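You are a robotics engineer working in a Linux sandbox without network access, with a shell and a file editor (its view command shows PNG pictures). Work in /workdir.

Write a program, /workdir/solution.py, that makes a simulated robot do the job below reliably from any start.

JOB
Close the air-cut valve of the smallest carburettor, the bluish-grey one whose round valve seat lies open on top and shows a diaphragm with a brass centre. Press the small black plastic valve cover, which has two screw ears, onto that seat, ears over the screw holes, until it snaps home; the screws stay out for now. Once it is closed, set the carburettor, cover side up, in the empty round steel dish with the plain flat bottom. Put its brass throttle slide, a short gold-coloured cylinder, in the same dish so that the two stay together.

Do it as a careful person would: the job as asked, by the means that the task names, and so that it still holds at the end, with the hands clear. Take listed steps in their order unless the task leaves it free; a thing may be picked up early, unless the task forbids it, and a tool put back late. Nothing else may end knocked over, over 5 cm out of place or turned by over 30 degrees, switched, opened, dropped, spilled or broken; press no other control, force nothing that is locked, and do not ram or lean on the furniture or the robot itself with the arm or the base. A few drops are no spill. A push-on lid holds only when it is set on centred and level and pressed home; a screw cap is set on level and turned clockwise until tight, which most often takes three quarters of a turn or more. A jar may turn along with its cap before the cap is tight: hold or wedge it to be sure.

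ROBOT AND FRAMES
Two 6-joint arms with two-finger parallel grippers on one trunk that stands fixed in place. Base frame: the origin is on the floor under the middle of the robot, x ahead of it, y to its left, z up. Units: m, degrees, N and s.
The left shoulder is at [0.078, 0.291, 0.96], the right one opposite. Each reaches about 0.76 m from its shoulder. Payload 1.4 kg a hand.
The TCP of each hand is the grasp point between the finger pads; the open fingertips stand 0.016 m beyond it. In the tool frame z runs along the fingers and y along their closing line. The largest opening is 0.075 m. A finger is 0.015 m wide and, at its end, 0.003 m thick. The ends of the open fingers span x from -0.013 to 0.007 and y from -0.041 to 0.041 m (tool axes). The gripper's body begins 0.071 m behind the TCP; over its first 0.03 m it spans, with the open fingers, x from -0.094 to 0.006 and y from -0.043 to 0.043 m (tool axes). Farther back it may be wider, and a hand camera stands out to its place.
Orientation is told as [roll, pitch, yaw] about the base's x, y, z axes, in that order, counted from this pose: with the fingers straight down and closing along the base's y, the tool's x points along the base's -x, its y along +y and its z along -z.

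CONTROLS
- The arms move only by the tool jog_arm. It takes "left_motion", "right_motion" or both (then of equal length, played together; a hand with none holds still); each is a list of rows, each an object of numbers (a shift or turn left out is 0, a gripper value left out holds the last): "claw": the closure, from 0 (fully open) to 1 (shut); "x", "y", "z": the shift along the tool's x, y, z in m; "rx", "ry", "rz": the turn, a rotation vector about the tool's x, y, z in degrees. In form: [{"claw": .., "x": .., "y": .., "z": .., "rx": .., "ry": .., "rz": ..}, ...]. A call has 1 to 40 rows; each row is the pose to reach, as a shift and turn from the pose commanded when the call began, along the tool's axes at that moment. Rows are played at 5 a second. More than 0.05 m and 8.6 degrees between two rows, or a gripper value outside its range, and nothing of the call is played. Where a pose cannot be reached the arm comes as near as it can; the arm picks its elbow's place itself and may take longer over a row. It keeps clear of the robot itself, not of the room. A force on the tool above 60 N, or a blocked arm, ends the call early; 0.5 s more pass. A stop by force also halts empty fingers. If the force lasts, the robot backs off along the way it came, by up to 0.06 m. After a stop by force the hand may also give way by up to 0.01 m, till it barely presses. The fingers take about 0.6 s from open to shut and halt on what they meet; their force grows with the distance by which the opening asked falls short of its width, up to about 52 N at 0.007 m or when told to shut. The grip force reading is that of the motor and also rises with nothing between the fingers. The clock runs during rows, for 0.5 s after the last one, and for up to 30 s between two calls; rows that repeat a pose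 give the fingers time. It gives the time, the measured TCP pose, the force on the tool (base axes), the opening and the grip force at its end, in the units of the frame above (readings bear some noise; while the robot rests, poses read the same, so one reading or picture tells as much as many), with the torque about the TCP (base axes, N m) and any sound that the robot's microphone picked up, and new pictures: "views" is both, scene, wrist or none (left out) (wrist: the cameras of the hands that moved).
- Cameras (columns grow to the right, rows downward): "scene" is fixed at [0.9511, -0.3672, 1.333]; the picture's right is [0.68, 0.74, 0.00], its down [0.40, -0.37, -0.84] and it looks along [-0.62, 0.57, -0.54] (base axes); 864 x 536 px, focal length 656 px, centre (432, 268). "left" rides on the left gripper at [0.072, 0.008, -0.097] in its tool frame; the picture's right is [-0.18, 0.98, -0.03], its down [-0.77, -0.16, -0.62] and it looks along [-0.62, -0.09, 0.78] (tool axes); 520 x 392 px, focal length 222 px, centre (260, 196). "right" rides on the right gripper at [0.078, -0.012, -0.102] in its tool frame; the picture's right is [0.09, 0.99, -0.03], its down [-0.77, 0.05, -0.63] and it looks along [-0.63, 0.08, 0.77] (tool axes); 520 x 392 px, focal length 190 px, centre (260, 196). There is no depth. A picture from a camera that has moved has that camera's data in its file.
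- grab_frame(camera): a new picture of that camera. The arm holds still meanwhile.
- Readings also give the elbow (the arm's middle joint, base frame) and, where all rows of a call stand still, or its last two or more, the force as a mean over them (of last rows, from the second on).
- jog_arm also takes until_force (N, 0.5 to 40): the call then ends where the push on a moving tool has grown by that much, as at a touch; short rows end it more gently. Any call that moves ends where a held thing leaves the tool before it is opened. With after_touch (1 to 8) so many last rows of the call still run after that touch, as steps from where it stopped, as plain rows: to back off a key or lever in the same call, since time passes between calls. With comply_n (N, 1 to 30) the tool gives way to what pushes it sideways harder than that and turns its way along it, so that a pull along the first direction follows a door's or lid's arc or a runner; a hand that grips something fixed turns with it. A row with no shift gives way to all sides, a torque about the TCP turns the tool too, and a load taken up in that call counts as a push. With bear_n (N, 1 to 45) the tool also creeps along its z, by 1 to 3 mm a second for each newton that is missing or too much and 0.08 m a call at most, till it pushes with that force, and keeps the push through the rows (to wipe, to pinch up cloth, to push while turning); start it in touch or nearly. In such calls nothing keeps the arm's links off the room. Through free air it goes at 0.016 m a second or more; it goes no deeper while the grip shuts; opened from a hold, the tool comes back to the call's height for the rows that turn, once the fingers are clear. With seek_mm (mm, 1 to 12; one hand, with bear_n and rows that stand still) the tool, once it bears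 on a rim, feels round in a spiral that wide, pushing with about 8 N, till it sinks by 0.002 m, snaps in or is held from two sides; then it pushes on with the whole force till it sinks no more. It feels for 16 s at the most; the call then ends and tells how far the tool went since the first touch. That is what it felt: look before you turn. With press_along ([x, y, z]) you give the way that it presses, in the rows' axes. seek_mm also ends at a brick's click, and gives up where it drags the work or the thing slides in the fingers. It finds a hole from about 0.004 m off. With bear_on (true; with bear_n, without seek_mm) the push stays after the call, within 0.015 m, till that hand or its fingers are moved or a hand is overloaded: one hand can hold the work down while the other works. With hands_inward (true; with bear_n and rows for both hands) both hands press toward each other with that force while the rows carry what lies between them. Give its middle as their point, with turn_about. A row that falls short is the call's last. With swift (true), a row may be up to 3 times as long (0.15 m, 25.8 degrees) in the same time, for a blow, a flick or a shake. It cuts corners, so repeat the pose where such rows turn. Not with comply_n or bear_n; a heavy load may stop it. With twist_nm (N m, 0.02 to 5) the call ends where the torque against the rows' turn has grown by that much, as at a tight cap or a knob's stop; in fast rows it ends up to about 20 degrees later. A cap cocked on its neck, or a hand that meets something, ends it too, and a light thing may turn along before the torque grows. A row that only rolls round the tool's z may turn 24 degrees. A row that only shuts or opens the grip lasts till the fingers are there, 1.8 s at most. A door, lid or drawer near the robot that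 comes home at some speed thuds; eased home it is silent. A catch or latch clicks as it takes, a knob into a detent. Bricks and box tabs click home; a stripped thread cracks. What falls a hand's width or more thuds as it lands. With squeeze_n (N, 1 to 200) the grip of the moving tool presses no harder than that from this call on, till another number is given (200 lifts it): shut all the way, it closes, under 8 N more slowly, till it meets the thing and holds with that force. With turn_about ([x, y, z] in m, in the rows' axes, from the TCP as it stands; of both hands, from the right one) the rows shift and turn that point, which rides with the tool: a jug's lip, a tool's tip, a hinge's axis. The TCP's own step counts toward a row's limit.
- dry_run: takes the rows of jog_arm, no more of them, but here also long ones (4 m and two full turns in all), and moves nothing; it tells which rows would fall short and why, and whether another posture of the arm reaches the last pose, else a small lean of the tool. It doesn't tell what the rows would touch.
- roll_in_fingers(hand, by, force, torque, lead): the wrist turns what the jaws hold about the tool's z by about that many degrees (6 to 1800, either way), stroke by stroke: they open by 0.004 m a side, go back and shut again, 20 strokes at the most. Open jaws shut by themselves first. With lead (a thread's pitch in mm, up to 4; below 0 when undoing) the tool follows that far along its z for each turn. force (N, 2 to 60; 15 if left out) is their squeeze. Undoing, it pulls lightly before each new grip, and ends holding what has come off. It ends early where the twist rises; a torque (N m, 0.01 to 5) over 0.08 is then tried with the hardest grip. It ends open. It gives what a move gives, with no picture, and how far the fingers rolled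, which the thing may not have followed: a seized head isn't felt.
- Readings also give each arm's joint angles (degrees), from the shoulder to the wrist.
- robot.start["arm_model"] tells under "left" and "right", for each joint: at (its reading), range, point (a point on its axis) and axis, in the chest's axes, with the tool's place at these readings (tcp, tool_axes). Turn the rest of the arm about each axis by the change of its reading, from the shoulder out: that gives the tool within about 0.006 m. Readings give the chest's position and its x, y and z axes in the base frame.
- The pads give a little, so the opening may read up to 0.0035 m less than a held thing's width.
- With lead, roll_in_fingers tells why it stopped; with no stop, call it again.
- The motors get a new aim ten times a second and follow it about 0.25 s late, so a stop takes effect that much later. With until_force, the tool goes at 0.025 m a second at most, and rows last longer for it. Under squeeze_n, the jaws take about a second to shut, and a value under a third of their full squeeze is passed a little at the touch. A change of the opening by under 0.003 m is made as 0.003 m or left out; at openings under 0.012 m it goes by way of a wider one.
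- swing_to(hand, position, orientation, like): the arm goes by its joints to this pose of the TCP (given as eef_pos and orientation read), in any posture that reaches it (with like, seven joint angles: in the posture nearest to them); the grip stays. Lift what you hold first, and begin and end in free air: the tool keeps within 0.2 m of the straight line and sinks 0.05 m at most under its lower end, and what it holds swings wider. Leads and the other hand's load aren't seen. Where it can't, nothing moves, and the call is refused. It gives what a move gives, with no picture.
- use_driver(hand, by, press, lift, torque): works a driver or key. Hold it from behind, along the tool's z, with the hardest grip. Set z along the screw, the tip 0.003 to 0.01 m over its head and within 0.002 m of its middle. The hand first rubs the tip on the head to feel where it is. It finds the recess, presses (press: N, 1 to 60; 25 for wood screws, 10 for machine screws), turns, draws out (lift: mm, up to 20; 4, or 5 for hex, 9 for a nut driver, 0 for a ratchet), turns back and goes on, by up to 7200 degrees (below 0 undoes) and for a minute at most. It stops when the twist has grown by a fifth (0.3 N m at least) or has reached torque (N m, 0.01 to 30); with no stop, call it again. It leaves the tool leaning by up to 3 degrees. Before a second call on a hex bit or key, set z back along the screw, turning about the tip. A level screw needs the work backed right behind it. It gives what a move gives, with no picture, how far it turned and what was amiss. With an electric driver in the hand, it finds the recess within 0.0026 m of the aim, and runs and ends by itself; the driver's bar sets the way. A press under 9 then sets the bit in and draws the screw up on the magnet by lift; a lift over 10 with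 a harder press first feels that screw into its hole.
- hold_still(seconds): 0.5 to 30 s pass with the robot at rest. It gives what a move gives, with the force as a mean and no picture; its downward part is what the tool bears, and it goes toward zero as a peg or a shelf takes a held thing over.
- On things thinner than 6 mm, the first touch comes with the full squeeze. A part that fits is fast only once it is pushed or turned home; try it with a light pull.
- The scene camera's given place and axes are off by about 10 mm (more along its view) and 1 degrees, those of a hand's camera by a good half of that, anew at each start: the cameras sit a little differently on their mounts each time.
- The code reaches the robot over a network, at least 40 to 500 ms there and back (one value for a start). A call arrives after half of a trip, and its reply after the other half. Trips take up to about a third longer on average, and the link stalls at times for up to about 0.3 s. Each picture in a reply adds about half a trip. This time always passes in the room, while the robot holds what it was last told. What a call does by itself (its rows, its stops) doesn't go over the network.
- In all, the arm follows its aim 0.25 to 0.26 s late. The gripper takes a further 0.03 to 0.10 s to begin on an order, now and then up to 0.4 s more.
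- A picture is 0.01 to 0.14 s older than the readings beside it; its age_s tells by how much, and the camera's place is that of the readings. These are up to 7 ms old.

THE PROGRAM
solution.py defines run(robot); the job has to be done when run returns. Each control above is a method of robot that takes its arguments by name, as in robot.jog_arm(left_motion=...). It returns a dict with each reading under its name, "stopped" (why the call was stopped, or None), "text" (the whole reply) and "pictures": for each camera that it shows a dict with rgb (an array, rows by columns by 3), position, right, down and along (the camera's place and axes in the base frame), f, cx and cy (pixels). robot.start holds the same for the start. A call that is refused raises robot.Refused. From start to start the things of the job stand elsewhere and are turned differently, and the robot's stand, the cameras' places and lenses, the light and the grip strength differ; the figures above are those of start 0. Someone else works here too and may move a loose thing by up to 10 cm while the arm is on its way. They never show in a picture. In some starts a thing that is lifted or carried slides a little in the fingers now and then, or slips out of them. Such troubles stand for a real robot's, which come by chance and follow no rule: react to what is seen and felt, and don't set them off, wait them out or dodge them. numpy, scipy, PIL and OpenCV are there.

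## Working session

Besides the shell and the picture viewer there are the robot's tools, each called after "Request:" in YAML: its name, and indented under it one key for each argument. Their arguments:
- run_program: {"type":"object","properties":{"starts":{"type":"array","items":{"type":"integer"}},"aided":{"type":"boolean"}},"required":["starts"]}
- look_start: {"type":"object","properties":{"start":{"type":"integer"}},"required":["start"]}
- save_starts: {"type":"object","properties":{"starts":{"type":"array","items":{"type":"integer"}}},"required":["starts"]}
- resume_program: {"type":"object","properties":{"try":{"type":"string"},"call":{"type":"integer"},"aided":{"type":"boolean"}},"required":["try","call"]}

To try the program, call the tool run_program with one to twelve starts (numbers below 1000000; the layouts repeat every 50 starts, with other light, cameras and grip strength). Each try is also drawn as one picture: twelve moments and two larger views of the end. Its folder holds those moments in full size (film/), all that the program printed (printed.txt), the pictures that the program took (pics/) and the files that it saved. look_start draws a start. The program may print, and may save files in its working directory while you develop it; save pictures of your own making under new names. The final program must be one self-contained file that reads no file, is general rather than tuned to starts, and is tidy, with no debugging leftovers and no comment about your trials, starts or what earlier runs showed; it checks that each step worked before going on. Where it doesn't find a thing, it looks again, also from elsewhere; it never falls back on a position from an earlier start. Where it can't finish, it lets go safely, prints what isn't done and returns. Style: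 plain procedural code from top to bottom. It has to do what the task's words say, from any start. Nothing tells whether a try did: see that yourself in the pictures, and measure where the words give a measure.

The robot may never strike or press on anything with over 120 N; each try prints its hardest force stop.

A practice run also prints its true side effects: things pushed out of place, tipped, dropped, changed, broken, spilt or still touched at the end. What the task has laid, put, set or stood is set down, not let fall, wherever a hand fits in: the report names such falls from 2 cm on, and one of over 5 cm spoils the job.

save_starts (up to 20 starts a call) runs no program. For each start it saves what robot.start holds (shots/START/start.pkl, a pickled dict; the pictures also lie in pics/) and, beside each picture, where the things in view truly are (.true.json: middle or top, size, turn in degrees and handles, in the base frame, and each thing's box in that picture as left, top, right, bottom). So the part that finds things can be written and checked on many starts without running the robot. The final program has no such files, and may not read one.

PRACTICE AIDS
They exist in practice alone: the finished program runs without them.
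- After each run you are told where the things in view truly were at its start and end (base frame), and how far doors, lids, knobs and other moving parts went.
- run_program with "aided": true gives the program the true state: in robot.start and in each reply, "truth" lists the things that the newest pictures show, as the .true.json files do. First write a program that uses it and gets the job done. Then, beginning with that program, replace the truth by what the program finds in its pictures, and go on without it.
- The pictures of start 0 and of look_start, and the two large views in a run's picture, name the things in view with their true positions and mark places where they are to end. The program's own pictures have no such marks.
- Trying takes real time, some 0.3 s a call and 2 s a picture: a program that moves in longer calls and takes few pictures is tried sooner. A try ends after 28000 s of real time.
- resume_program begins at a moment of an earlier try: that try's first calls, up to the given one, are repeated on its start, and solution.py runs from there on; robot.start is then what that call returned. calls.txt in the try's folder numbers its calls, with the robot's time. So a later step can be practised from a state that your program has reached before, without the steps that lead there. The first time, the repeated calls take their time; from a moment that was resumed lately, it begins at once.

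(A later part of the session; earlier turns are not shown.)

```bash
cd /workdir && cat src/e_looking.py src/f_planning.py src/g_handling.py src/z_run.py
```

```text
# ---------------------------------------------------------------- looking

def look(job, arm):
    """Take a hand's picture, and learn from it where the hand truly is."""
    view = add_view(job, job.robot.grab_frame(camera=arm.name)['pictures'][arm.name], arm)
    calibrate(job, 2)
    arm.trim = view.pose @ invert(view.given)
    return view


def look_over(job):
    view = make_view(job.robot.grab_frame(camera='scene')['pictures']['scene'])
    view.pose = job.views[0].pose
    blank_out(view, [part for arm in job.arms for part in arm_parts(arm)])
    return view


def viewpoints(job, arm, target, nearest, farthest, height):
    """Reachable tool poses from which a point shows beside the fingers, with their joint angles."""
    def spread(low, high):
        return job.random.uniform(low, high, 12000)

    sight = turn(Y, spread(-26, -12)) @ turn(X, spread(-22, 22)) @ shift(0, 0, spread(nearest, farthest))
    seen_at = arm.mount[:3, 3] + sight[:, :3, 3]
    poses = (shift(*target) @ turn(Z, spread(-180, 180)) @ turn(Y, 180 - spread(-30, 50))
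             @ turn(X, spread(-40, 40)) @ shift(*-seen_at.T))
    joints = inverse(arm.side, invert(arm.base) @ poses)
    reachable = joint_margin(joints) > 8
    poses, joints = poses[reachable], joints[reachable]
    x, y, z = (apply(poses, hand_points(OPEN)) * [1, arm.side, 1]).min(1).T
    clear = (x > 170) & (y > -280) & (z > height)
    return poses[clear], joints[clear]


def look_at(job, target, distance, earlier=()):
    """Look at a point from as steeply above as a hand can, and not from where earlier views did."""
    options = []
    for arm in job.arms:
        poses, _ = viewpoints(job, arm, target, distance, distance + 250, TRAVEL_HEIGHT)
        sight = (poses @ arm.mount)[:, :3, 3] - target
        way = sight / length(sight)[:, None]
        cost = length(sight) / way[:, Z] ** 1.5 * (1.25 if arm.parked else 1)
        for view in earlier:
            other = view.pose[:3, 3] - target
            cost *= 1 + np.exp(-length(way - other / length(other)) ** 2 / 0.1)
        options += zip(cost, [arm] * len(cost), poses)
    if not options:
        return look_over(job)
    _, arm, pose = min(options, key=lambda option: option[0])
    call_up(job, arm)
    travel(job, arm, pose)
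    return look(job, arm)


def overview(job):
    """Take fresh pictures from above, each time from other places, till they cover the bench."""
    map_bench(job)
    job.overview = [look_over(job)]
    unseen = job.bench & (FROM_SHOULDER < 730)
    for side in (1, -1):
        for _ in range(7):
            need = blur(np.float32(unseen), 12) * (CHART[..., Y] * side > 0)
            if need.max() < 0.3:
                break
            target = job.random.choice(CHART[need > 0.9 * need.max()])
            job.overview.append(look_at(job, target, 280))
            seen = cv2.erode(sharpness(job.overview[-1], CHART), np.ones((7, 7))) > 0.1
            unseen &= ~seen & (length(CHART - target) > 60)


def inspect(job, thing, guess):
    """Look at a place closely from two sides, for a thing in each of its guises."""
    target, views = (*guess[:2], thing.level + footing(job, thing, guess)), []
    for _ in range(2):
        views.append(look_at(job, target, max(150, 2.8 * thing.size), views))
    finds = []
    for looks in thing.guises:
        thing.looks = looks
        finds.append((*recognise(job, views, thing, guess), looks, views))
    return best(finds)


def locate(job, thing):
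    """Find a thing where it was last, or else by searching the bench."""
    for attempt in range(3):
        if attempt or not job.overview:
            overview(job)
        finds, looks = [], thing.looks
        for guess in search(job, job.overview, thing)[:3] if thing.place is None else [thing.place]:
            finds.append(inspect(job, thing, guess))
            if finds[-1][0] > thing.sure:
                break
        thing.score, thing.place, thing.looks, thing.views = best(finds)
        thing.known = thing.score > 0.82 * thing.sure
        if thing.known:
            return
        thing.place, thing.looks = None, looks
    raise Trouble(f'the {thing.name} is not to be found')


def take_stock(job):
    """Find whatever isn't known for sure, and see whether the cover lies on the seat."""
    for thing in job.things:
        if thing is job.cover and job.carb.looks is CARB_CLOSED:
            seat = resting(job, job.carb) @ COVER_HOME
            thing.score, place = refine(job.carb.views, thing, place_of(seat), seat[Z, 3] + 1)
            thing.place = None if job.snapped else place
        elif not thing.known:
            locate(job, thing)
    job.snapped &= job.carb.looks is CARB_CLOSED


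def watch_dish(job, arm):
    """Take pictures with a hand and of the scene, and see that they don't show the dish elsewhere."""
    views, dish = [look(job, arm), look_over(job)], job.dish
    finds = []
    for view in views:
        blank_out(view, [apply(tool_pose(arm), part) for part in arm.holding])
        finds.append(refine([view], dish, match([view], dish, dish.place, 112, np.zeros(1), 4)[1]))
    score, place = best(finds)
    if score > 0.72 * dish.sure and apart(place, dish.place) > 15:
        dish.place = place
        raise Trouble('the dish has been moved')
    return views


def confirm(job, arm, thing):
    """Make sure that a thing is still in its place; a clear, steep look also refines that place.

    A place that was doubted once and then borne out by close looks isn't doubted again.
    """
    views, height = watch_dish(job, arm), footing(job, thing, thing.place)
    finds = [refine([view], thing, thing.place, height) for view in views]
    there = any(score > 0.5 * thing.sure and apart(place, thing.place) < 6 for score, place in finds)
    if not there and apart(thing.doubted, thing.place) > 4:
        thing.doubted = thing.place
        raise Trouble(f'the {thing.name} may have been moved')
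    score, place = finds[0]
    sight = views[0].pose[:3, 3] - (*place[:2], height + thing.level)
    if score > 0.82 * thing.score and sight[Z] > 0.65 * length(sight) and thing is not job.dish:
        thing.place = place


def survey(job):
    """Show each hand's camera the bench from many postures, and calibrate from these pictures."""
    scene = add_view(job, job.robot.grab_frame(camera='scene')['pictures']['scene'])
    marks = scene.marks[length(scene.marks) < 800]
    middle = np.median(marks, 0) if len(marks) > 50 else (500, 0)
    for arm in job.arms:
        poses, joints = viewpoints(job, arm, (*middle, 0), 200, 480, TRAVEL_HEIGHT + 20)
        if len(poses) < 20:
            continue
        call_up(job, arm)
        novelty = np.full(len(poses), 1e3)
        distance = length((poses @ arm.mount)[:, :3, 3] - (*middle, 0))
        for width in (OPEN, OPEN, OPEN, 26, 26, 26, 26, OPEN, OPEN, OPEN):
            choice = np.argmax(novelty / distance)
            novelty = np.minimum(novelty, length((joints - joints[choice]) * [2, 1, 1, 1, 1, 0.6]))
            if abs(arm.width - width) > 3:
                set_fingers(job, arm, width)
            travel(job, arm, poses[choice])
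            find_fingertips(add_view(job, job.robot.grab_frame(camera=arm.name)['pictures'][arm.name], arm))
        park(job, arm)
    calibrate(job, 12)
    scene.given, scene.slip, scene.doubt = scene.pose, np.zeros(6), scene.doubt / 1000


def begin(robot):
    job = Record(robot=robot, arms=[], views=[], links=[], errors=np.zeros(len(ERROR_DOUBT)),
                 snapped=False, surveyed=False, stage=0, setbacks=0, overview=[], things=make_things(), random=np.random.default_rng(0))
    job.dish, job.carb, job.cover, job.slide = job.things
    for name, side in (('left', 1), ('right', -1)):
        pose = read_pose(robot.start, name)
        joints = inverse(side, pose)
        job.arms.append(Record(
            name=name, side=side, joints=joints, aim=joints, command=joints, lead=np.zeros(6), load=0, holding=[], parked=False,
            given_mount=invert(pose) @ camera_pose(robot.start['pictures'][name]), trim=np.eye(4),
            base=shift(0, 0, -ROUGH_BENCH), zero=0, scale=0, sag=0))
    read(job, robot.start)
    return job


# ---------------------------------------------------------------- planning

HOP_COST = 2.0
APPROACH = shift(0, 0, -55)


def clearance(job, points, *ignored):
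    """The least gap between each set of points and the things or the robot's own cross-bar.

    A set whose first point is in the dish is kept within the dish's wall, any other outside it.
    """
    gap = np.maximum(points[..., X] - 140, points[..., Z] - 130)
    for thing in others(job, *ignored):
        local = apply(invert(resting(job, thing)), points)
        if thing is job.dish:
            out = length(local[..., :2]) - np.interp(local[..., Z], (DISH_FLOOR, 42), (62, 72))
            out = np.where(out[..., :1] < 0, np.maximum(-out, out - 14), out - 4)
            gap = np.minimum(gap, np.maximum(out, local[..., Z] - 42))
        else:
            for part in thing.parts:
                gap = np.minimum(gap, np.maximum(part.min(0) - local, local - part.max(0)).max(-1))
    return gap.min(-1)


def strain(arm, poses):
    """How awkward tool poses are for an arm; infinite where it can't reach them."""
    joints = inverse(arm.side, invert(arm.base) @ poses) - arm.zero
    margin = joint_margin(joints)
    cost = (np.maximum(50 - joints[..., 2], 0) / 30) ** 2 + (np.maximum(15 - margin, 0) / 12) ** 2
    return np.where(margin > 3, cost, np.inf)


def efforts(job, thing, poses, *ignored, room=0, grips=None):
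    """Cost of picking up or setting down a thing: a row for each arm and grip, a column for each pose."""
    table = []
    for arm, grip in product(job.arms, grips or thing.grips):
        tool = poses @ grip.pose
        cost = grip.cost / 2 + strain(arm, tool) * (5 if grip.presses else 1)
        usable = np.isfinite(cost)
        tool = tool[usable]
        points = hand_points(grip.width + room if room else grip.opening)
        low = points[apply(grip.pose, points)[:, Z] < 60]
        gap = clearance(job, apply(tool, low), thing, *ignored)
        cost[usable] += np.where(gap > -3, (np.maximum(9 - gap, 0) / 6) ** 2, np.inf)
        cost[usable] += strain(arm, tool @ APPROACH) / 5
        cost[usable] += np.minimum(strain(arm, raised(tool, 55)) / 5, 2)
        table.append(cost)
    return np.array(table)


def from_clutter(job):
    """A map of the distance to whatever lies on the bench and has no part in the job."""
    clutter = blur(chart(job.overview, 'edges', 0), 3) > 0.2
    clutter |= cv2.dilate(chart(job.overview, 'warmth', 0), np.ones((19, 19))) < 0.15
    for thing in others(job):
        clutter &= apart(CHART, thing.place) > thing.size + 30
    return cv2.distanceTransform(np.uint8(~clutter), cv2.DIST_L2, 3) * CHART_STEP


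def resting_poses(job, thing):
    """Where a thing is, followed by some poses on clear bench where it could be put meanwhile."""
    free = (job.from_edge > 0.8 * thing.size + 14) & (from_clutter(job) > thing.size + 40)
    free &= (FROM_SHOULDER < 640) & (CHART[..., X] > 220) & (apart(CHART, thing.place) < 500)
    for other in others(job, thing):
        free &= apart(CHART, other.place) > thing.size + other.size + 20
    places = np.repeat(CHART[free], 6, axis=0)
    draw = np.maximum(np.repeat(FROM_SHOULDER[free], 6), 450) - job.random.gumbel(0, 100, len(places))
    places = places[np.argsort(draw)[:2000]]
    places[:, 2] = job.random.uniform(-180, 180, len(places))
    return np.vstack([[resting(job, thing)], pose_of(places)])


def cost_to_go(table, arrival):
    """Least cost from each pose, where ending in a pose has its own cost of arrival."""
    cost = arrival
    for _ in range(3):
        cost = np.minimum(cost, HOP_COST + (table + (table + cost).min(1)[:, None]).min(0))
    return cost


def next_hop(job, thing, poses, table, arrival):
    """Arm, grip and goal of the next move from the first pose; None where no move helps."""
    way = length(poses[:, :3, 3] - poses[0, :3, 3]) / 500
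    total = HOP_COST + table[:, :1] + table + way + cost_to_go(table, arrival)
    if total.min() >= arrival[0]:
        return None
    row, column = np.unravel_index(total.argmin(), total.shape)
    return *list(product(job.arms, thing.grips))[row], poses[column]


def slide_goals(job):
    """Poses for the slide in the dish beside the carburettor's flange, and their efforts."""
    poses = np.array([pose_of((*job.dish.place[:2], job.carb.place[2] + bearing), DISH_FLOOR + above)
                      @ shift(out, 0, 0) @ turn(Z, yaw) for bearing, out, yaw, above
                      in product(range(150, 241, 15), (37, 44), (60, 90, 120), (2, 9))])
    gap = clearance(job, apply(poses, SLIDE_PART[::5]), job.slide)
    cost = (np.maximum(8 - gap, 0) / 3) ** 2 + (poses[:, Z, 3] - DISH_FLOOR) / 6
    return poses[gap > 1], efforts(job, job.slide, poses[gap > 1], room=5) + cost[gap > 1]


def carb_goals(job):
    """Poses for the carburettor in the dish; their efforts count that of adding the slide."""
    poses = np.array([pose_of((*job.dish.place[:2], yaw)) @ shift(*aside, DISH_FLOOR)
                      for yaw, aside in product(range(0, 360, 20), ((14, 2), (8, -4)))])
    table, place = efforts(job, job.carb, poses, room=6), job.carb.place
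    for column in np.flatnonzero(np.isfinite(table.min(0))):
        job.carb.place = place_of(poses[column])
        table[:, column] += slide_goals(job)[1].min(initial=12)
    job.carb.place = place
    return poses, table


def plan_to_dish(job, thing):
    goals, last = carb_goals(job) if thing is job.carb else slide_goals(job)
    poses = resting_poses(job, thing)
    table = np.hstack([efforts(job, thing, poses), last])
    arrival = np.r_[np.full(len(poses), np.inf), np.zeros(len(goals))]
    return next_hop(job, thing, np.vstack([poses, goals]), table, arrival)


def pressing_efforts(job, carb_poses):
    """Cost of pressing the cover home, for each arm and grip and each pose of the carburettor."""
    seats = carb_poses @ COVER_HOME
    return np.array([(grip.cost if grip.presses else np.inf) + 6 * strain(arm, seats @ grip.pose)
                     + strain(arm, raised(seats, 55) @ grip.pose)
                     for arm, grip in product(job.arms, job.cover.grips)])


def plan_closing(job):
    """The thing to move next on the way to a closed valve, and its hop; a goal of None is the seat."""
    carb_poses, cover_poses = resting_poses(job, job.carb), resting_poses(job, job.cover)
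    pressing = pressing_efforts(job, carb_poses)
    start = np.r_[0, np.full(len(cover_poses) - 1, np.inf)]
    table, unhindered = efforts(job, job.cover, cover_poses), efforts(job, job.cover, cover_poses, job.carb)
    here, elsewhere = ((pressing + (costs + cost_to_go(costs, start)).min(1)[:, None]).min(0)
                       for costs in (table, unhindered))
    moving = efforts(job, job.carb, carb_poses)
    onward = cost_to_go(moving, np.minimum((moving + carb_goals(job)[1].min(1)[:, None]).min(0), 30))
    hop = next_hop(job, job.carb, carb_poses, moving, np.r_[here[0], elsewhere[1:]] + 0.7 * onward)
    if hop or np.isinf(here[0]):
        return job.carb, hop
    direct = table + pressing[:, :1]
    arm, grip = list(product(job.arms, job.cover.grips))[direct[:, 0].argmin()]
    return job.cover, next_hop(job, job.cover, cover_poses, table, direct.min(0)) or (arm, grip, None)


def plan_drag(job):
    """Arm, hold and goal for dragging a carburettor that is too far off to be lifted."""
    start, handles = resting(job, job.carb), carb_handles()
    moves = np.vstack([np.zeros(3), job.random.uniform(-1, 1, (400, 3)) * (45, 45, 30)])
    swept = start @ pose_of(np.linspace(0, moves, 4)[1:])
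    gap = clearance(job, apply(swept, np.vstack(CARB_PARTS)), job.carb).min(0)
    goals = swept[-1, gap >= min(gap[0], 8)]
    table = efforts(job, job.carb, goals, grips=handles)
    lifting = np.minimum(efforts(job, job.carb, goals).min(0), 8)
    total = table[:, :1] + table + lifting + length(abs(goals[:, :2, 3]) - (60, 300)) / 30
    if np.isinf(total.min()):
        raise Trouble('the carburettor is out of reach')
    row, column = np.unravel_index(total.argmin(), total.shape)
    return *list(product(job.arms, handles))[row], goals[column]


# ---------------------------------------------------------------- handling

def holds(arm, grip):
    return abs(arm.width - grip.width) < grip.slack


def pick(job, thing, arm, grip):
    """Take a thing and lift it a little; gives the tool's pose in the thing's frame."""
    grip.cost += 0.6  # should this try fail, the next one leans toward another grip
    call_up(job, arm)
    set_fingers(job, arm, OPEN)
    travel(job, arm, raised(resting(job, thing), 25) @ grip.pose @ APPROACH)
    confirm(job, arm, thing)
    pose = resting(job, thing) @ grip.pose
    set_fingers(job, arm, grip.opening)
    move(job, arm, pose @ APPROACH)
    near = pose @ shift(0, 0, -36 if thing is job.carb else -8)
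    move(job, arm, near)
    settle(job, arm, near, 1.5)
    move(job, arm, pose, 3)
    settle(job, arm, pose, 0.6 if grip.presses else 1.3)
    held = invert(resting(job, thing)) @ tool_pose(arm)
    set_fingers(job, arm, 0, squeeze_n=60)
    if not holds(arm, grip):
        let_go(job, arm, grip.opening)
        raise Trouble(f'the fingers missed the {thing.name}')
    held = held @ shift(0, (invert(held) @ grip.pose)[Y, 3], 0)
    arm.load, arm.holding = thing.weight, [apply(invert(held), part) for part in thing.parts]
    return held


def let_go(job, arm, opening):
    """Open the fingers and draw them back the way they point."""
    arm.load, arm.holding = 0, []
    set_fingers(job, arm, opening)
    pose = tool_pose(arm)
    move(job, arm, raised(pose, 6) @ shift(0, 0, -12), 3)
    move(job, arm, raised(pose, 25) @ APPROACH)


def carry(job, thing, arm, held, goal):
    """Bring a held thing over a goal, keeping it level and low, but above what lies on the way."""
    joints = np.linspace(arm.joints, joints_for(arm, goal @ held), 30)
    places = np.array([place_of(pose) for pose in arm.trim @ true_pose(arm, joints) @ invert(held)])
    room = 24 if thing is job.carb else 15
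    levels = np.arange(room, TRAVEL_HEIGHT + 10, 3)
    poses = pose_of(places, levels[:, None])
    clear = clearance(job, apply(poses, np.vstack(thing.parts)[::3]), thing) >= room
    clear &= clearance(job, apply(poses @ held, hand_points(arm.width)), thing) >= 12
    column, row = np.int32((places[:, :2] - CHART[0, 0, :2]) / CHART_STEP).T
    clear &= (levels[:, None] > 60) | (from_clutter(job)[row, column] > thing.size + 15)
    needed = np.where(clear, room, levels[:, None] + 3).max(0)
    heights = np.max(needed - np.maximum(apart(places, places[:, None]) - 20, 0), 1)
    path = pose_of(places, heights) @ held
    move(job, arm, path[0], 5)
    settle(job, arm, path[0], 3)
    follow(job, arm, joints_for(arm, path), 10)


def set_down(job, thing, arm, held, goal):
    """Lower a held thing onto a goal beneath it, and let go once it has got there.

    One that has tilted in the fingers touches early; an eased grip lets it right itself.
    """
    pose = goal @ held
    settle(job, arm, raised(pose, tool_pose(arm)[Z, 3] - pose[Z, 3]), 3)
    move(job, arm, raised(pose, 12), 5)
    settle(job, arm, raised(pose, 12), 2.5)
    bottom = raised(pose, footing(job, thing, place_of(goal)) - goal[Z, 3] - 1)
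    move(job, arm, bottom, 2, press=arm.load + 0.5)
    short = tool_pose(arm)[Z, 3] - pose[Z, 3]
    if short > 10 + thing.size / 5:
        raise Trouble(f'something is in the way of the {thing.name}')
    arm.load = 0
    if short > 4:
        set_fingers(job, arm, 0, squeeze_n=8)
        move(job, arm, bottom, press=2)
    follow(job, arm, arm.joints, 2)
    thing.place = place_of(goal)
    let_go(job, arm, arm.width + (8 if goal[Z, 3] else 16))


def put_aside(job, thing, arm, grip, held):
    """Set a thing down on clear bench nearby; if it has slipped out, note where."""
    if arm.width < 5:
        thing.place = place_of(tool_pose(arm) @ invert(held))
        return
    poses = resting_poses(job, thing)
    cost = efforts(job, thing, poses, grips=[grip])[0 if arm.side > 0 else 1]
    cost += apart(poses[:, :3, 3], tool_pose(arm)[:3, 3]) / 100
    cost[0] += 20
    carry(job, thing, arm, held, poses[cost.argmin()])
    set_down(job, thing, arm, held, poses[cost.argmin()])


def transfer(job, thing, arm, grip, goal):
    held = pick(job, thing, arm, grip)
    try:
        carry(job, thing, arm, held, goal)
        if goal[Z, 3]:
            confirm(job, arm, job.dish)
        else:
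            watch_dish(job, arm)
        set_down(job, thing, arm, held, goal)
    except Trouble:
        put_aside(job, thing, arm, grip, held)
        raise


def drag(job, arm, handle, goal):
    held = pick(job, job.carb, arm, handle)
    arm.load = 0
    move(job, arm, goal @ held, 2)
    job.carb.place = place_of(tool_pose(arm) @ invert(held))
    follow(job, arm, arm.joints, 2)
    let_go(job, arm, handle.opening)


# ---------------------------------------------------------------- closing the valve

def measure_hold(job, arm, held):
    """Hold the cover over plain bench beside the seat, and see how it sits in the fingers."""
    over_seat = raised(resting(job, job.carb) @ COVER_HOME, 18)
    poses = over_seat @ shift(*np.vstack([disc(0, 0, 50, 0), disc(0, 0, 80, 0)]).T)
    eye = (held @ arm.mount)[:3, 3]
    behind = apply(poses, np.linspace(0, -eye * over_seat[Z, 3] / eye[Z], 8))
    cost = (np.maximum(40 - clearance(job, behind, job.cover), 0) + strain(arm, poses @ held)
            + length(poses[:, :3, 3] - over_seat[:3, 3]) / 10)
    move(job, arm, poses[cost.argmin()] @ held)
    view = look(job, arm)
    expected = tool_pose(arm) @ invert(held)
    score, place = refine([view], job.cover, place_of(expected), expected[Z, 3])
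    if score < 0.5:
        raise Trouble('the valve cover has shifted in the fingers')
    return invert(pose_of(place) @ invert(pose_of(place_of(expected))) @ expected) @ tool_pose(arm)


def press_cover(job, arm, held, asides):
    """Press the held cover onto the seat, at small offsets in turn, till it snaps home."""
    move(job, arm, raised(resting(job, job.carb) @ COVER_HOME, 55) @ held)
    confirm(job, arm, job.carb)
    home = resting(job, job.carb) @ COVER_HOME
    move(job, arm, raised(home, 12) @ held)
    for aside in asides:
        pose = home @ shift(*aside, 0) @ held
        move(job, arm, raised(pose, 5), 3)
        settle(job, arm, raised(pose, 5), 0.5)
        move(job, arm, raised(pose, -1), 1.5, press=1.5)
        for force in (4, 8):
            move(job, arm, raised(pose, -1), press=force)
            if job.snapped:
                follow(job, arm, arm.joints, 2, press=1)
                let_go(job, arm, arm.width + 10)
                return True
    move(job, arm, raised(home, 18) @ held, 3)
    return False


def fit_cover(job, arm, grip):
    held = pick(job, job.cover, arm, grip)
    try:
        carry(job, job.cover, arm, held, resting(job, job.carb) @ COVER_HOME)
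        for asides in ([(0, 0)], [(0, 0), (2, 0), (-1, 1.7), (-1, -1.7)], [(-2, 0), (1, 1.7), (1, -1.7)]):
            held = measure_hold(job, arm, held)
            if press_cover(job, arm, held, asides):
                return
        raise Trouble("the valve cover didn't snap home")
    except Trouble:
        put_aside(job, job.cover, arm, grip, held)
        raise


# ---------------------------------------------------------------- the job

STAGES = ['closing the valve', 'setting the carburettor in the dish', 'adding the throttle slide']
MOST_STEPS, MOST_SETBACKS = 36, 9


def advance(job):
    """See how the work stands and make the next move, if one is left."""
    if not job.surveyed:
        stand_back(job)
        survey(job)
    job.dish.known &= not job.snapped
    take_stock(job)
    if not job.snapped:
        job.stage, (thing, hop) = 0, plan_closing(job)
    elif not footing(job, job.carb, job.carb.place):
        job.stage, thing, hop = 1, job.carb, plan_to_dish(job, job.carb)
    elif not footing(job, job.slide, job.slide.place):
        job.stage, thing, hop = 2, job.slide, plan_to_dish(job, job.slide)
    else:
        job.stage = len(STAGES)
        return
    thing.known = job.carb.known = False
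    if hop is None and thing is job.carb:
        drag(job, *plan_drag(job))
    elif hop is None:
        raise Trouble(f'the {thing.name} is out of reach')
    elif hop[2] is None:
        fit_cover(job, *hop[:2])
    else:
        transfer(job, thing, *hop)


def stand_back(job):
    """Take both hands away from the work, empty and open."""
    for arm in job.arms:
        if not arm.parked:
            if arm.holding or tool_pose(arm)[Z, 3] < TRAVEL_HEIGHT:
                let_go(job, arm, 1.3 * arm.width)
            park(job, arm)
            set_fingers(job, arm, OPEN)


def attempt(job, step):
    """Tells whether a step went well; after a setback, everything has to be looked at again."""
    try:
        step(job)
    except (Trouble, job.robot.Refused) as trouble:
        print(f'Setback: {trouble}')
        job.setbacks += 1
        for thing in job.things:
            thing.known = False
        return False
    return True


def run(robot):
    job = begin(robot)
    for _ in range(MOST_STEPS):
        if not attempt(job, advance):
            attempt(job, stand_back)
        if job.stage == len(STAGES) or job.setbacks > MOST_SETBACKS:
            break
    if not attempt(job, stand_back):
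        attempt(job, stand_back)
    left = STAGES[job.stage:]
    print('Not done: ' + ', '.join(left) if left else 'Done')
```

```bash
cd /workdir && cat dev/tail.py dev/ed.py dev/off.py dev/lg.py tmp/q12.py tmp/p1.py; ls runs | tail -30; df -h . | tail -1
```

```text
# ======== development only
import pickle, time, traceback, builtins
np.set_printoptions(linewidth=200,precision=2,suppress=True)
_out=open('out.txt','w'); DBG={'log':[],'truth':{},'n':0,'t':0}
def dbg(*a):
    builtins.print(DBG['n'],*a,file=_out); _out.flush()
class Spy:
    def __init__(s,r):
        s.r=r; s.start=r.start; s.Refused=r.Refused; s.note('start',{},r.start)
    def note(s,n,k,o):
        DBG['log'].append((n,k,{a:b for a,b in o.items() if a!='pictures'})); DBG['t']=o.get('t',DBG['t'])
        for t in o.get('truth') or []: DBG['truth'][t['name']]=t
        if 't' in o: DBG['last']=o
        ex=[l for l in o['text'].split('\n') if l and not l.startswith(('left_','right_','chest','t:','truth','right joints','left joints'))]
        if n not in('start','grab_frame') and (ex or o.get('stopped')): dbg('   >>',n,o.get('stopped'),str(ex)[:300])
    def __getattr__(s,n):
        def f(**k):
            o=getattr(s.r,n)(**k); DBG['n']+=1; s.note(n,k,o); return o
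        return f
_make_view=make_view; ALLV=[]
def make_view(picture,arm=None):
    v=_make_view(picture,arm); v.rgb=picture['rgb']; v.truth=dict(DBG['truth']); v.n=DBG['n']; ALLV.append(v); return v
_begin=begin
def begin(robot):
    DBG['job']=_begin(robot); return DBG['job']
_run=run
def run(robot):
    t0=time.process_time()
    try: _run(Spy(robot))
    except Exception: dbg(traceback.format_exc()); builtins.print('CRASH',traceback.format_exc()[-300:])
    finally:
        dbg('cpu',time.process_time()-t0,'sim',DBG['t'])
        job=DBG['job']; job.robot=None
        for v in ALLV:
            for k in ('grey','warmth','free','looks','tone','edges'): vars(v).pop(k,None)
        job.links=np.array(job.links,'f4')
        keep=Record(**{k:v for k,v in vars(job).items() if k in('arms','views','links','errors','misfit')})
        pickle.dump((keep,ALLV,DBG['log']),open('job.pkl','wb'))
def _gs(g):
    z=g.pose[:3,2]; y=g.pose[:3,1]; h=np.degrees(np.arctan2(-y[0],y[1])); return 'w%d h%d l%d'%(g.width,round(h),round(np.degrees(np.arcsin(z[0]*np.cos(np.radians(h))+z[1]*np.sin(np.radians(h))))))
def _f(a): return '('+' '.join('%.1f'%x for x in np.ravel(a))+')'
def _wrap(name,before=None,after=None):
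    f=globals().get(name)
    if f is None: return
    def g(*a,**k):
        s=before(*a,**k) if before else None
        try: r=f(*a,**k)
        except Trouble as t:
            if not getattr(t,'told',0): t.told=1; dbg('!! TROUBLE',name,t)
            raise
        if after: after(r,s,*a,**k)
        return r
    globals()[name]=g
_wrap('refine',None,lambda r,s,*a,**k: DBG.setdefault('ref',[]).append(r))
_wrap('inspect',None,lambda r,s,job,th,guess: dbg('inspect',th.name[-5:]+'*'*(r[2] is CARB_CLOSED),'%.2f'%r[0],'(%d %d %d)'%(*r[1][:2],wrap(r[1][2])),'moved %.1f'%length((r[1]-guess)[:2])))
_wrap('overview',lambda job: dbg('overview'))
def _look_after(r,s,job,arm): DBG['jump']=_f((tool_pose(arm)-s)[:3,3])+' n%d'%sum(l[0]==len(job.views)-1 for l in job.links)
_wrap('look',lambda job,arm: tool_pose(arm),_look_after)
_confirm=confirm
def confirm(job,arm,th):
    DBG['ref']=[]; p=th.place
    try: _confirm(job,arm,th)
    finally: dbg(' confirm',th.name[-5:],*['%.2f %s'%(r[0],_f(r[1]-p)) for r in DBG['ref'][2:]],'D',*['%.2f/%d'%(r[0],apart(r[1],job.dish.place)) for r in DBG['ref'][:2]],'jump',DBG['jump'])
_wrap('pick',lambda job,th,arm,g: dbg('PICK',th.name[-5:],arm.name,_gs(g)),lambda r,s,job,th,arm,g: dbg(' held',_f(to_vector(r@invert(g.pose))),'w%.1f'%arm.width,'bend%d'%arm.joints[2]))
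_wrap('set_down',lambda job,th,arm,held,goal: dbg(' set_down',_f(place_of(goal)),'z%d'%goal[2,3],'from z%d'%(tool_pose(arm)@invert(held))[2,3],'load%.1f'%arm.load,'w%.1f'%arm.width) or DBG.update(want=goal@held,held=held))
_wrap('let_go',lambda job,arm,o: dbg(' let_go w%.1f'%arm.width,_f(to_vector(DBG['held']@invert(DBG.pop('want'))@tool_pose(arm)@invert(DBG['held']))) if 'want' in DBG else ''))
_wrap('measure_hold',None,lambda r,s,job,arm,held: dbg(' in hand %.2f'%DBG['ref'][-1][0],_f(to_vector(held@invert(r))),'w%.1f'%arm.width))
_wrap('press_cover',lambda job,arm,held,a: DBG.update(held=held))
def _move_after(r,s,job,arm,pose,pace=8,press=0):
    if press>=1.5 and not arm.load: dbg('  press',press,_f(to_vector(invert(resting(job,job.carb)@COVER_HOME)@tool_pose(arm)@invert(DBG['held']))),'bend%d'%arm.joints[2],job.snapped)
_wrap('move',None,_move_after)
_wrap('drag',lambda job,arm,h,goal: dbg('DRAG to',_f(place_of(goal))))
for _n in ('carry','locate','fit_cover','advance'): _wrap(_n)
import glob,re
def sub(a,b):
    hits=[f for f in glob.glob('/workdir/src/*.py') if a in open(f).read()]
    assert len(hits)==1 and open(hits[0]).read().count(a)==1,(a,hits)
    s=open(hits[0]).read(); open(hits[0],'w').write(s.replace(a,b))
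def fun(name,text):
    """replace a whole top-level function"""
    hits=[f for f in glob.glob('/workdir/src/*.py') if '\ndef '+name+'(' in open(f).read()]
    assert len(hits)==1,(name,hits)
    s=open(hits[0]).read(); i=s.index('\ndef '+name+'(')+1; m=re.search(r'\n\n\n',s[i:]); j=i+m.end() if m else len(s)
    open(hits[0],'w').write(s[:i]+(text.strip('\n')+'\n\n\n' if text else '')+s[j:])
import sys,pickle,glob,time; sys.path.insert(0,'/workdir/dev')
for f in sorted(glob.glob('/workdir/src/[a-y]*.py')): exec(compile(open(f).read(),f,'exec'))
from plot import grid,panel
np.set_printoptions(linewidth=220,precision=2,suppress=True)
def rpose(o,h):
    T=shift(*np.multiply(o[h+'_eef_pos'],1000)); T[:3,:3]=Rotation.from_euler('xyz',o[h+'_orientation'],degrees=True).as_matrix(); return T@turn(Y,180)
def load(run,nmax=99):
    log=pickle.load(open(f'/workdir/runs/{run}/log.pkl','rb')); s=log[0][2]
    job=Record(views=[],links=[],errors=np.zeros(len(ERROR_DOUBT)),random=np.random.default_rng(0))
    job.arms=[Record(name=h,side=sd,given_mount=invert(rpose(s,h))@camera_pose(s['pictures'][h])) for h,sd in (('left',1),('right',-1))]
    for a in job.arms: a.mount=a.given_mount
    truth={}
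    for i,(n,k,o) in enumerate(log):
        for t in o.get('truth') or []: truth[t['name']]=t
        for a in job.arms:
            if a.name+'_eef_pos' in o: a.joints=inverse(a.side,rpose(o,a.name)); a.width=o[a.name+'_gripper_width']*1000
        for c,p in o['pictures'].items():
            if (i==0 and c!='scene') or len(job.views)>=nmax or (c=='scene' and job.views): continue
            v=add_view(job,p,{a.name:a for a in job.arms}.get(c)); v.truth=dict(truth); v.rgb=p['rgb']
            if v.arm and v.width>20: find_fingertips(v)
    return job
def from_above(v,im,c,half,step,h=0.): return sample(v,im,level_grid(c,half,step,h))
def refill(v):
    pic=dict(rgb=v.rgb,f=v.focal,cx=v.centre[0]+.5,cy=v.centre[1]+.5,position=[0,0,0],right=[1,0,0],down=[0,1,0],along=[0,0,1])
    a=None
    if v.arm: a=Record(joints=v.joints,width=v.width,mount=v.arm.mount)
    w=make_view(pic,a)
    for k in ('grey','warmth','free','tone','edges'): setattr(v,k,getattr(w,k))
    if not v.arm: blank_out(v,[p for s in (1,-1) for p in arm_parts(Record(side=s,joints=np.array([40.*s,0,72,84,0,0])))])
    return v
def loadjob(run,marks=False):
    job,allv,log=pickle.load(open(f'/workdir/runs/{run}/job.pkl','rb')); job.random=np.random.default_rng(0)
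    job.links=[tuple(l) for l in job.links.astype(float)]
    for v in allv:
        refill(v)
        if marks and hasattr(v,'marks'): find_marks(v)
    job.all=allv; job.log=log
    return job
def bgr(v): return np.ascontiguousarray(np.asarray(v.rgb,'u1')[...,::-1])
def label(im,t,c=(0,255,255)):
    im=np.ascontiguousarray(im); cv2.putText(im,t,(3,13),0,0.45,(0,0,0),3); cv2.putText(im,t,(3,13),0,0.45,c,1); return im
NAMES=dict(carb='small carburettor',cover='black valve cover',dish='steel parts dish',slide='brass throttle slide')
def tplace(v,k):
    t=v.truth.get(NAMES[k]); 
    return None if t is None else np.array([t['centre'][0]*1000,t['centre'][1]*1000,t['yaw']])
# lg.py RUN arm a b : calls with pose, force, truth
exec(open('/workdir/dev/off.py').read())
job,allv,log=pickle.load(open(f'/workdir/runs/{sys.argv[1]}/job.pkl','rb')); h=sys.argv[2]
for i in range(int(sys.argv[3]),int(sys.argv[4])+1):
    n,k,o=log[i]; rows=k.get(h+'_motion') or []
    s=f'{i} {n[:4]} {len(rows)}'
    if h+'_eef_pos' in o: s+=f" tip{(rpose(o,h)@[0,0,16,1])[:3].round(1)} F{o[h+'_wrist_force']} w{o[h+'_gripper_width']*1000:.1f}"
    for t in o.get('truth') or []:
        for key in sys.argv[5:]:
            if t['name']==NAMES[key]: s+=f" {key}{[round(x*1000) for x in t['centre']]} y{t['yaw']:.0f} t{t.get('tilt')}"
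    print(s,[l for l in o['text'].split('\n') if l.startswith('heard')] or '')
exec(open('/workdir/dev/off.py').read())
import re,collections
O=pickle.load(open('runs/025_start18/probe.pkl','rb'))
print(collections.Counter(re.sub(r'[-\d.]+','#',t)[:160] for s,j,t in O).most_common(6))
im=np.full((460,1300,3),255,'u1')
for s,j,t in O:
    L=link_poses(s,j); w=L[2][:3,3]; bad='row 3' in t; c=(0,0,255) if bad and 'body' in t else (255,0,0) if bad else (0,160,0)
    cv2.circle(im,(int(w[1]*s+400),int(300-w[0])),3 if w[2]<1000 else 6,c,-1 if w[2]<1000 else 1)
for y in range(-400,900,100): cv2.line(im,(y+400,0),(y+400,460),(200,200,200)); cv2.putText(im,str(y),(y+402,450),0,.4,0)
for x in range(-100,301,50): cv2.line(im,(0,300-x),(1300,300-x),(200,200,200)); cv2.putText(im,str(x),(2,298-x),0,.4,0)
cv2.imwrite('tmp/c.png',im)
for s,j,t in O:
    if 'row 3' in t and 'body' in t: print((link_poses(s,j)[2][:3,3]*[1,s,1]).round(),re.findall(r'short by (\S+)',t)[-1:],end=' ')
exec(open('/workdir/dev/off.py').read())
def show(g): 
    z=g.pose[:3,2]; y=g.pose[:3,1]; h=np.degrees(np.arctan2(-y[0],y[1])); return 'w%d h%d l%d'%(g.width,round(h),round(np.degrees(np.arcsin(z[0]*np.cos(np.radians(h))+z[1]*np.sin(np.radians(h))))))
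def simulate(job):
    line=''; stage=0
    for it in range(10):
        if stage==0: th,hop=plan_closing(job)
        else: th=(job.carb,job.slide)[stage-1]; hop=plan_to_dish(job,th)
        if not hop:
            if th is not job.carb: return line+' STUCK'
            try: arm,g,goal=plan_drag(job)
            except Trouble: return line+' STUCK nudge'
            job.carb.place=place_of(goal); line+=' |drag '+show(g); continue
        arm,g,goal=hop; line+=f' |{th.name[-5:]} {arm.name[0]} {show(g)}'
        if goal is None: stage=1; job.cover.place=None; line+=' PRESS'; continue
        th.place=place_of(goal)
        if goal[2,3]>0: stage+=1; line+=' DISH%d'%goal[2,3]
        else: line+=' %d,%d'%tuple(th.place[:2])
        if stage==3: return line
    return line+' LOOP'
if __name__=='__main__':
  for r in sys.argv[1:]:
    job=loadjob(r); job.overview=[v for v in job.all if hasattr(v,'tag')] if r[:3]=='019' else job.views; map_bench(job); job.things=make_things(); job.dish,job.carb,job.cover,job.slide=job.things
    for k,th in zip(('dish','carb','cover','slide'),job.things): th.place=tplace(job.all[-1],k)
    t0=time.time(); print(r[9:],simulate(job),'%ds'%(time.time()-t0),flush=True)
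021_start0
021_start1
021_start11
021_start15
021_start17
021_start18
021_start20
021_start3
022_start0
022_start17
022_start18
022_start25
022_start29
022_start3
022_start36
022_start7
023_start12
023_start13
023_start18
023_start29
023_start3
023_start30
023_start5
023_start8
024_start12
024_start14
024_start34
024_start37
024_start6
025_start18
/dev/vda        252G  8.6G   73G  11% /
```

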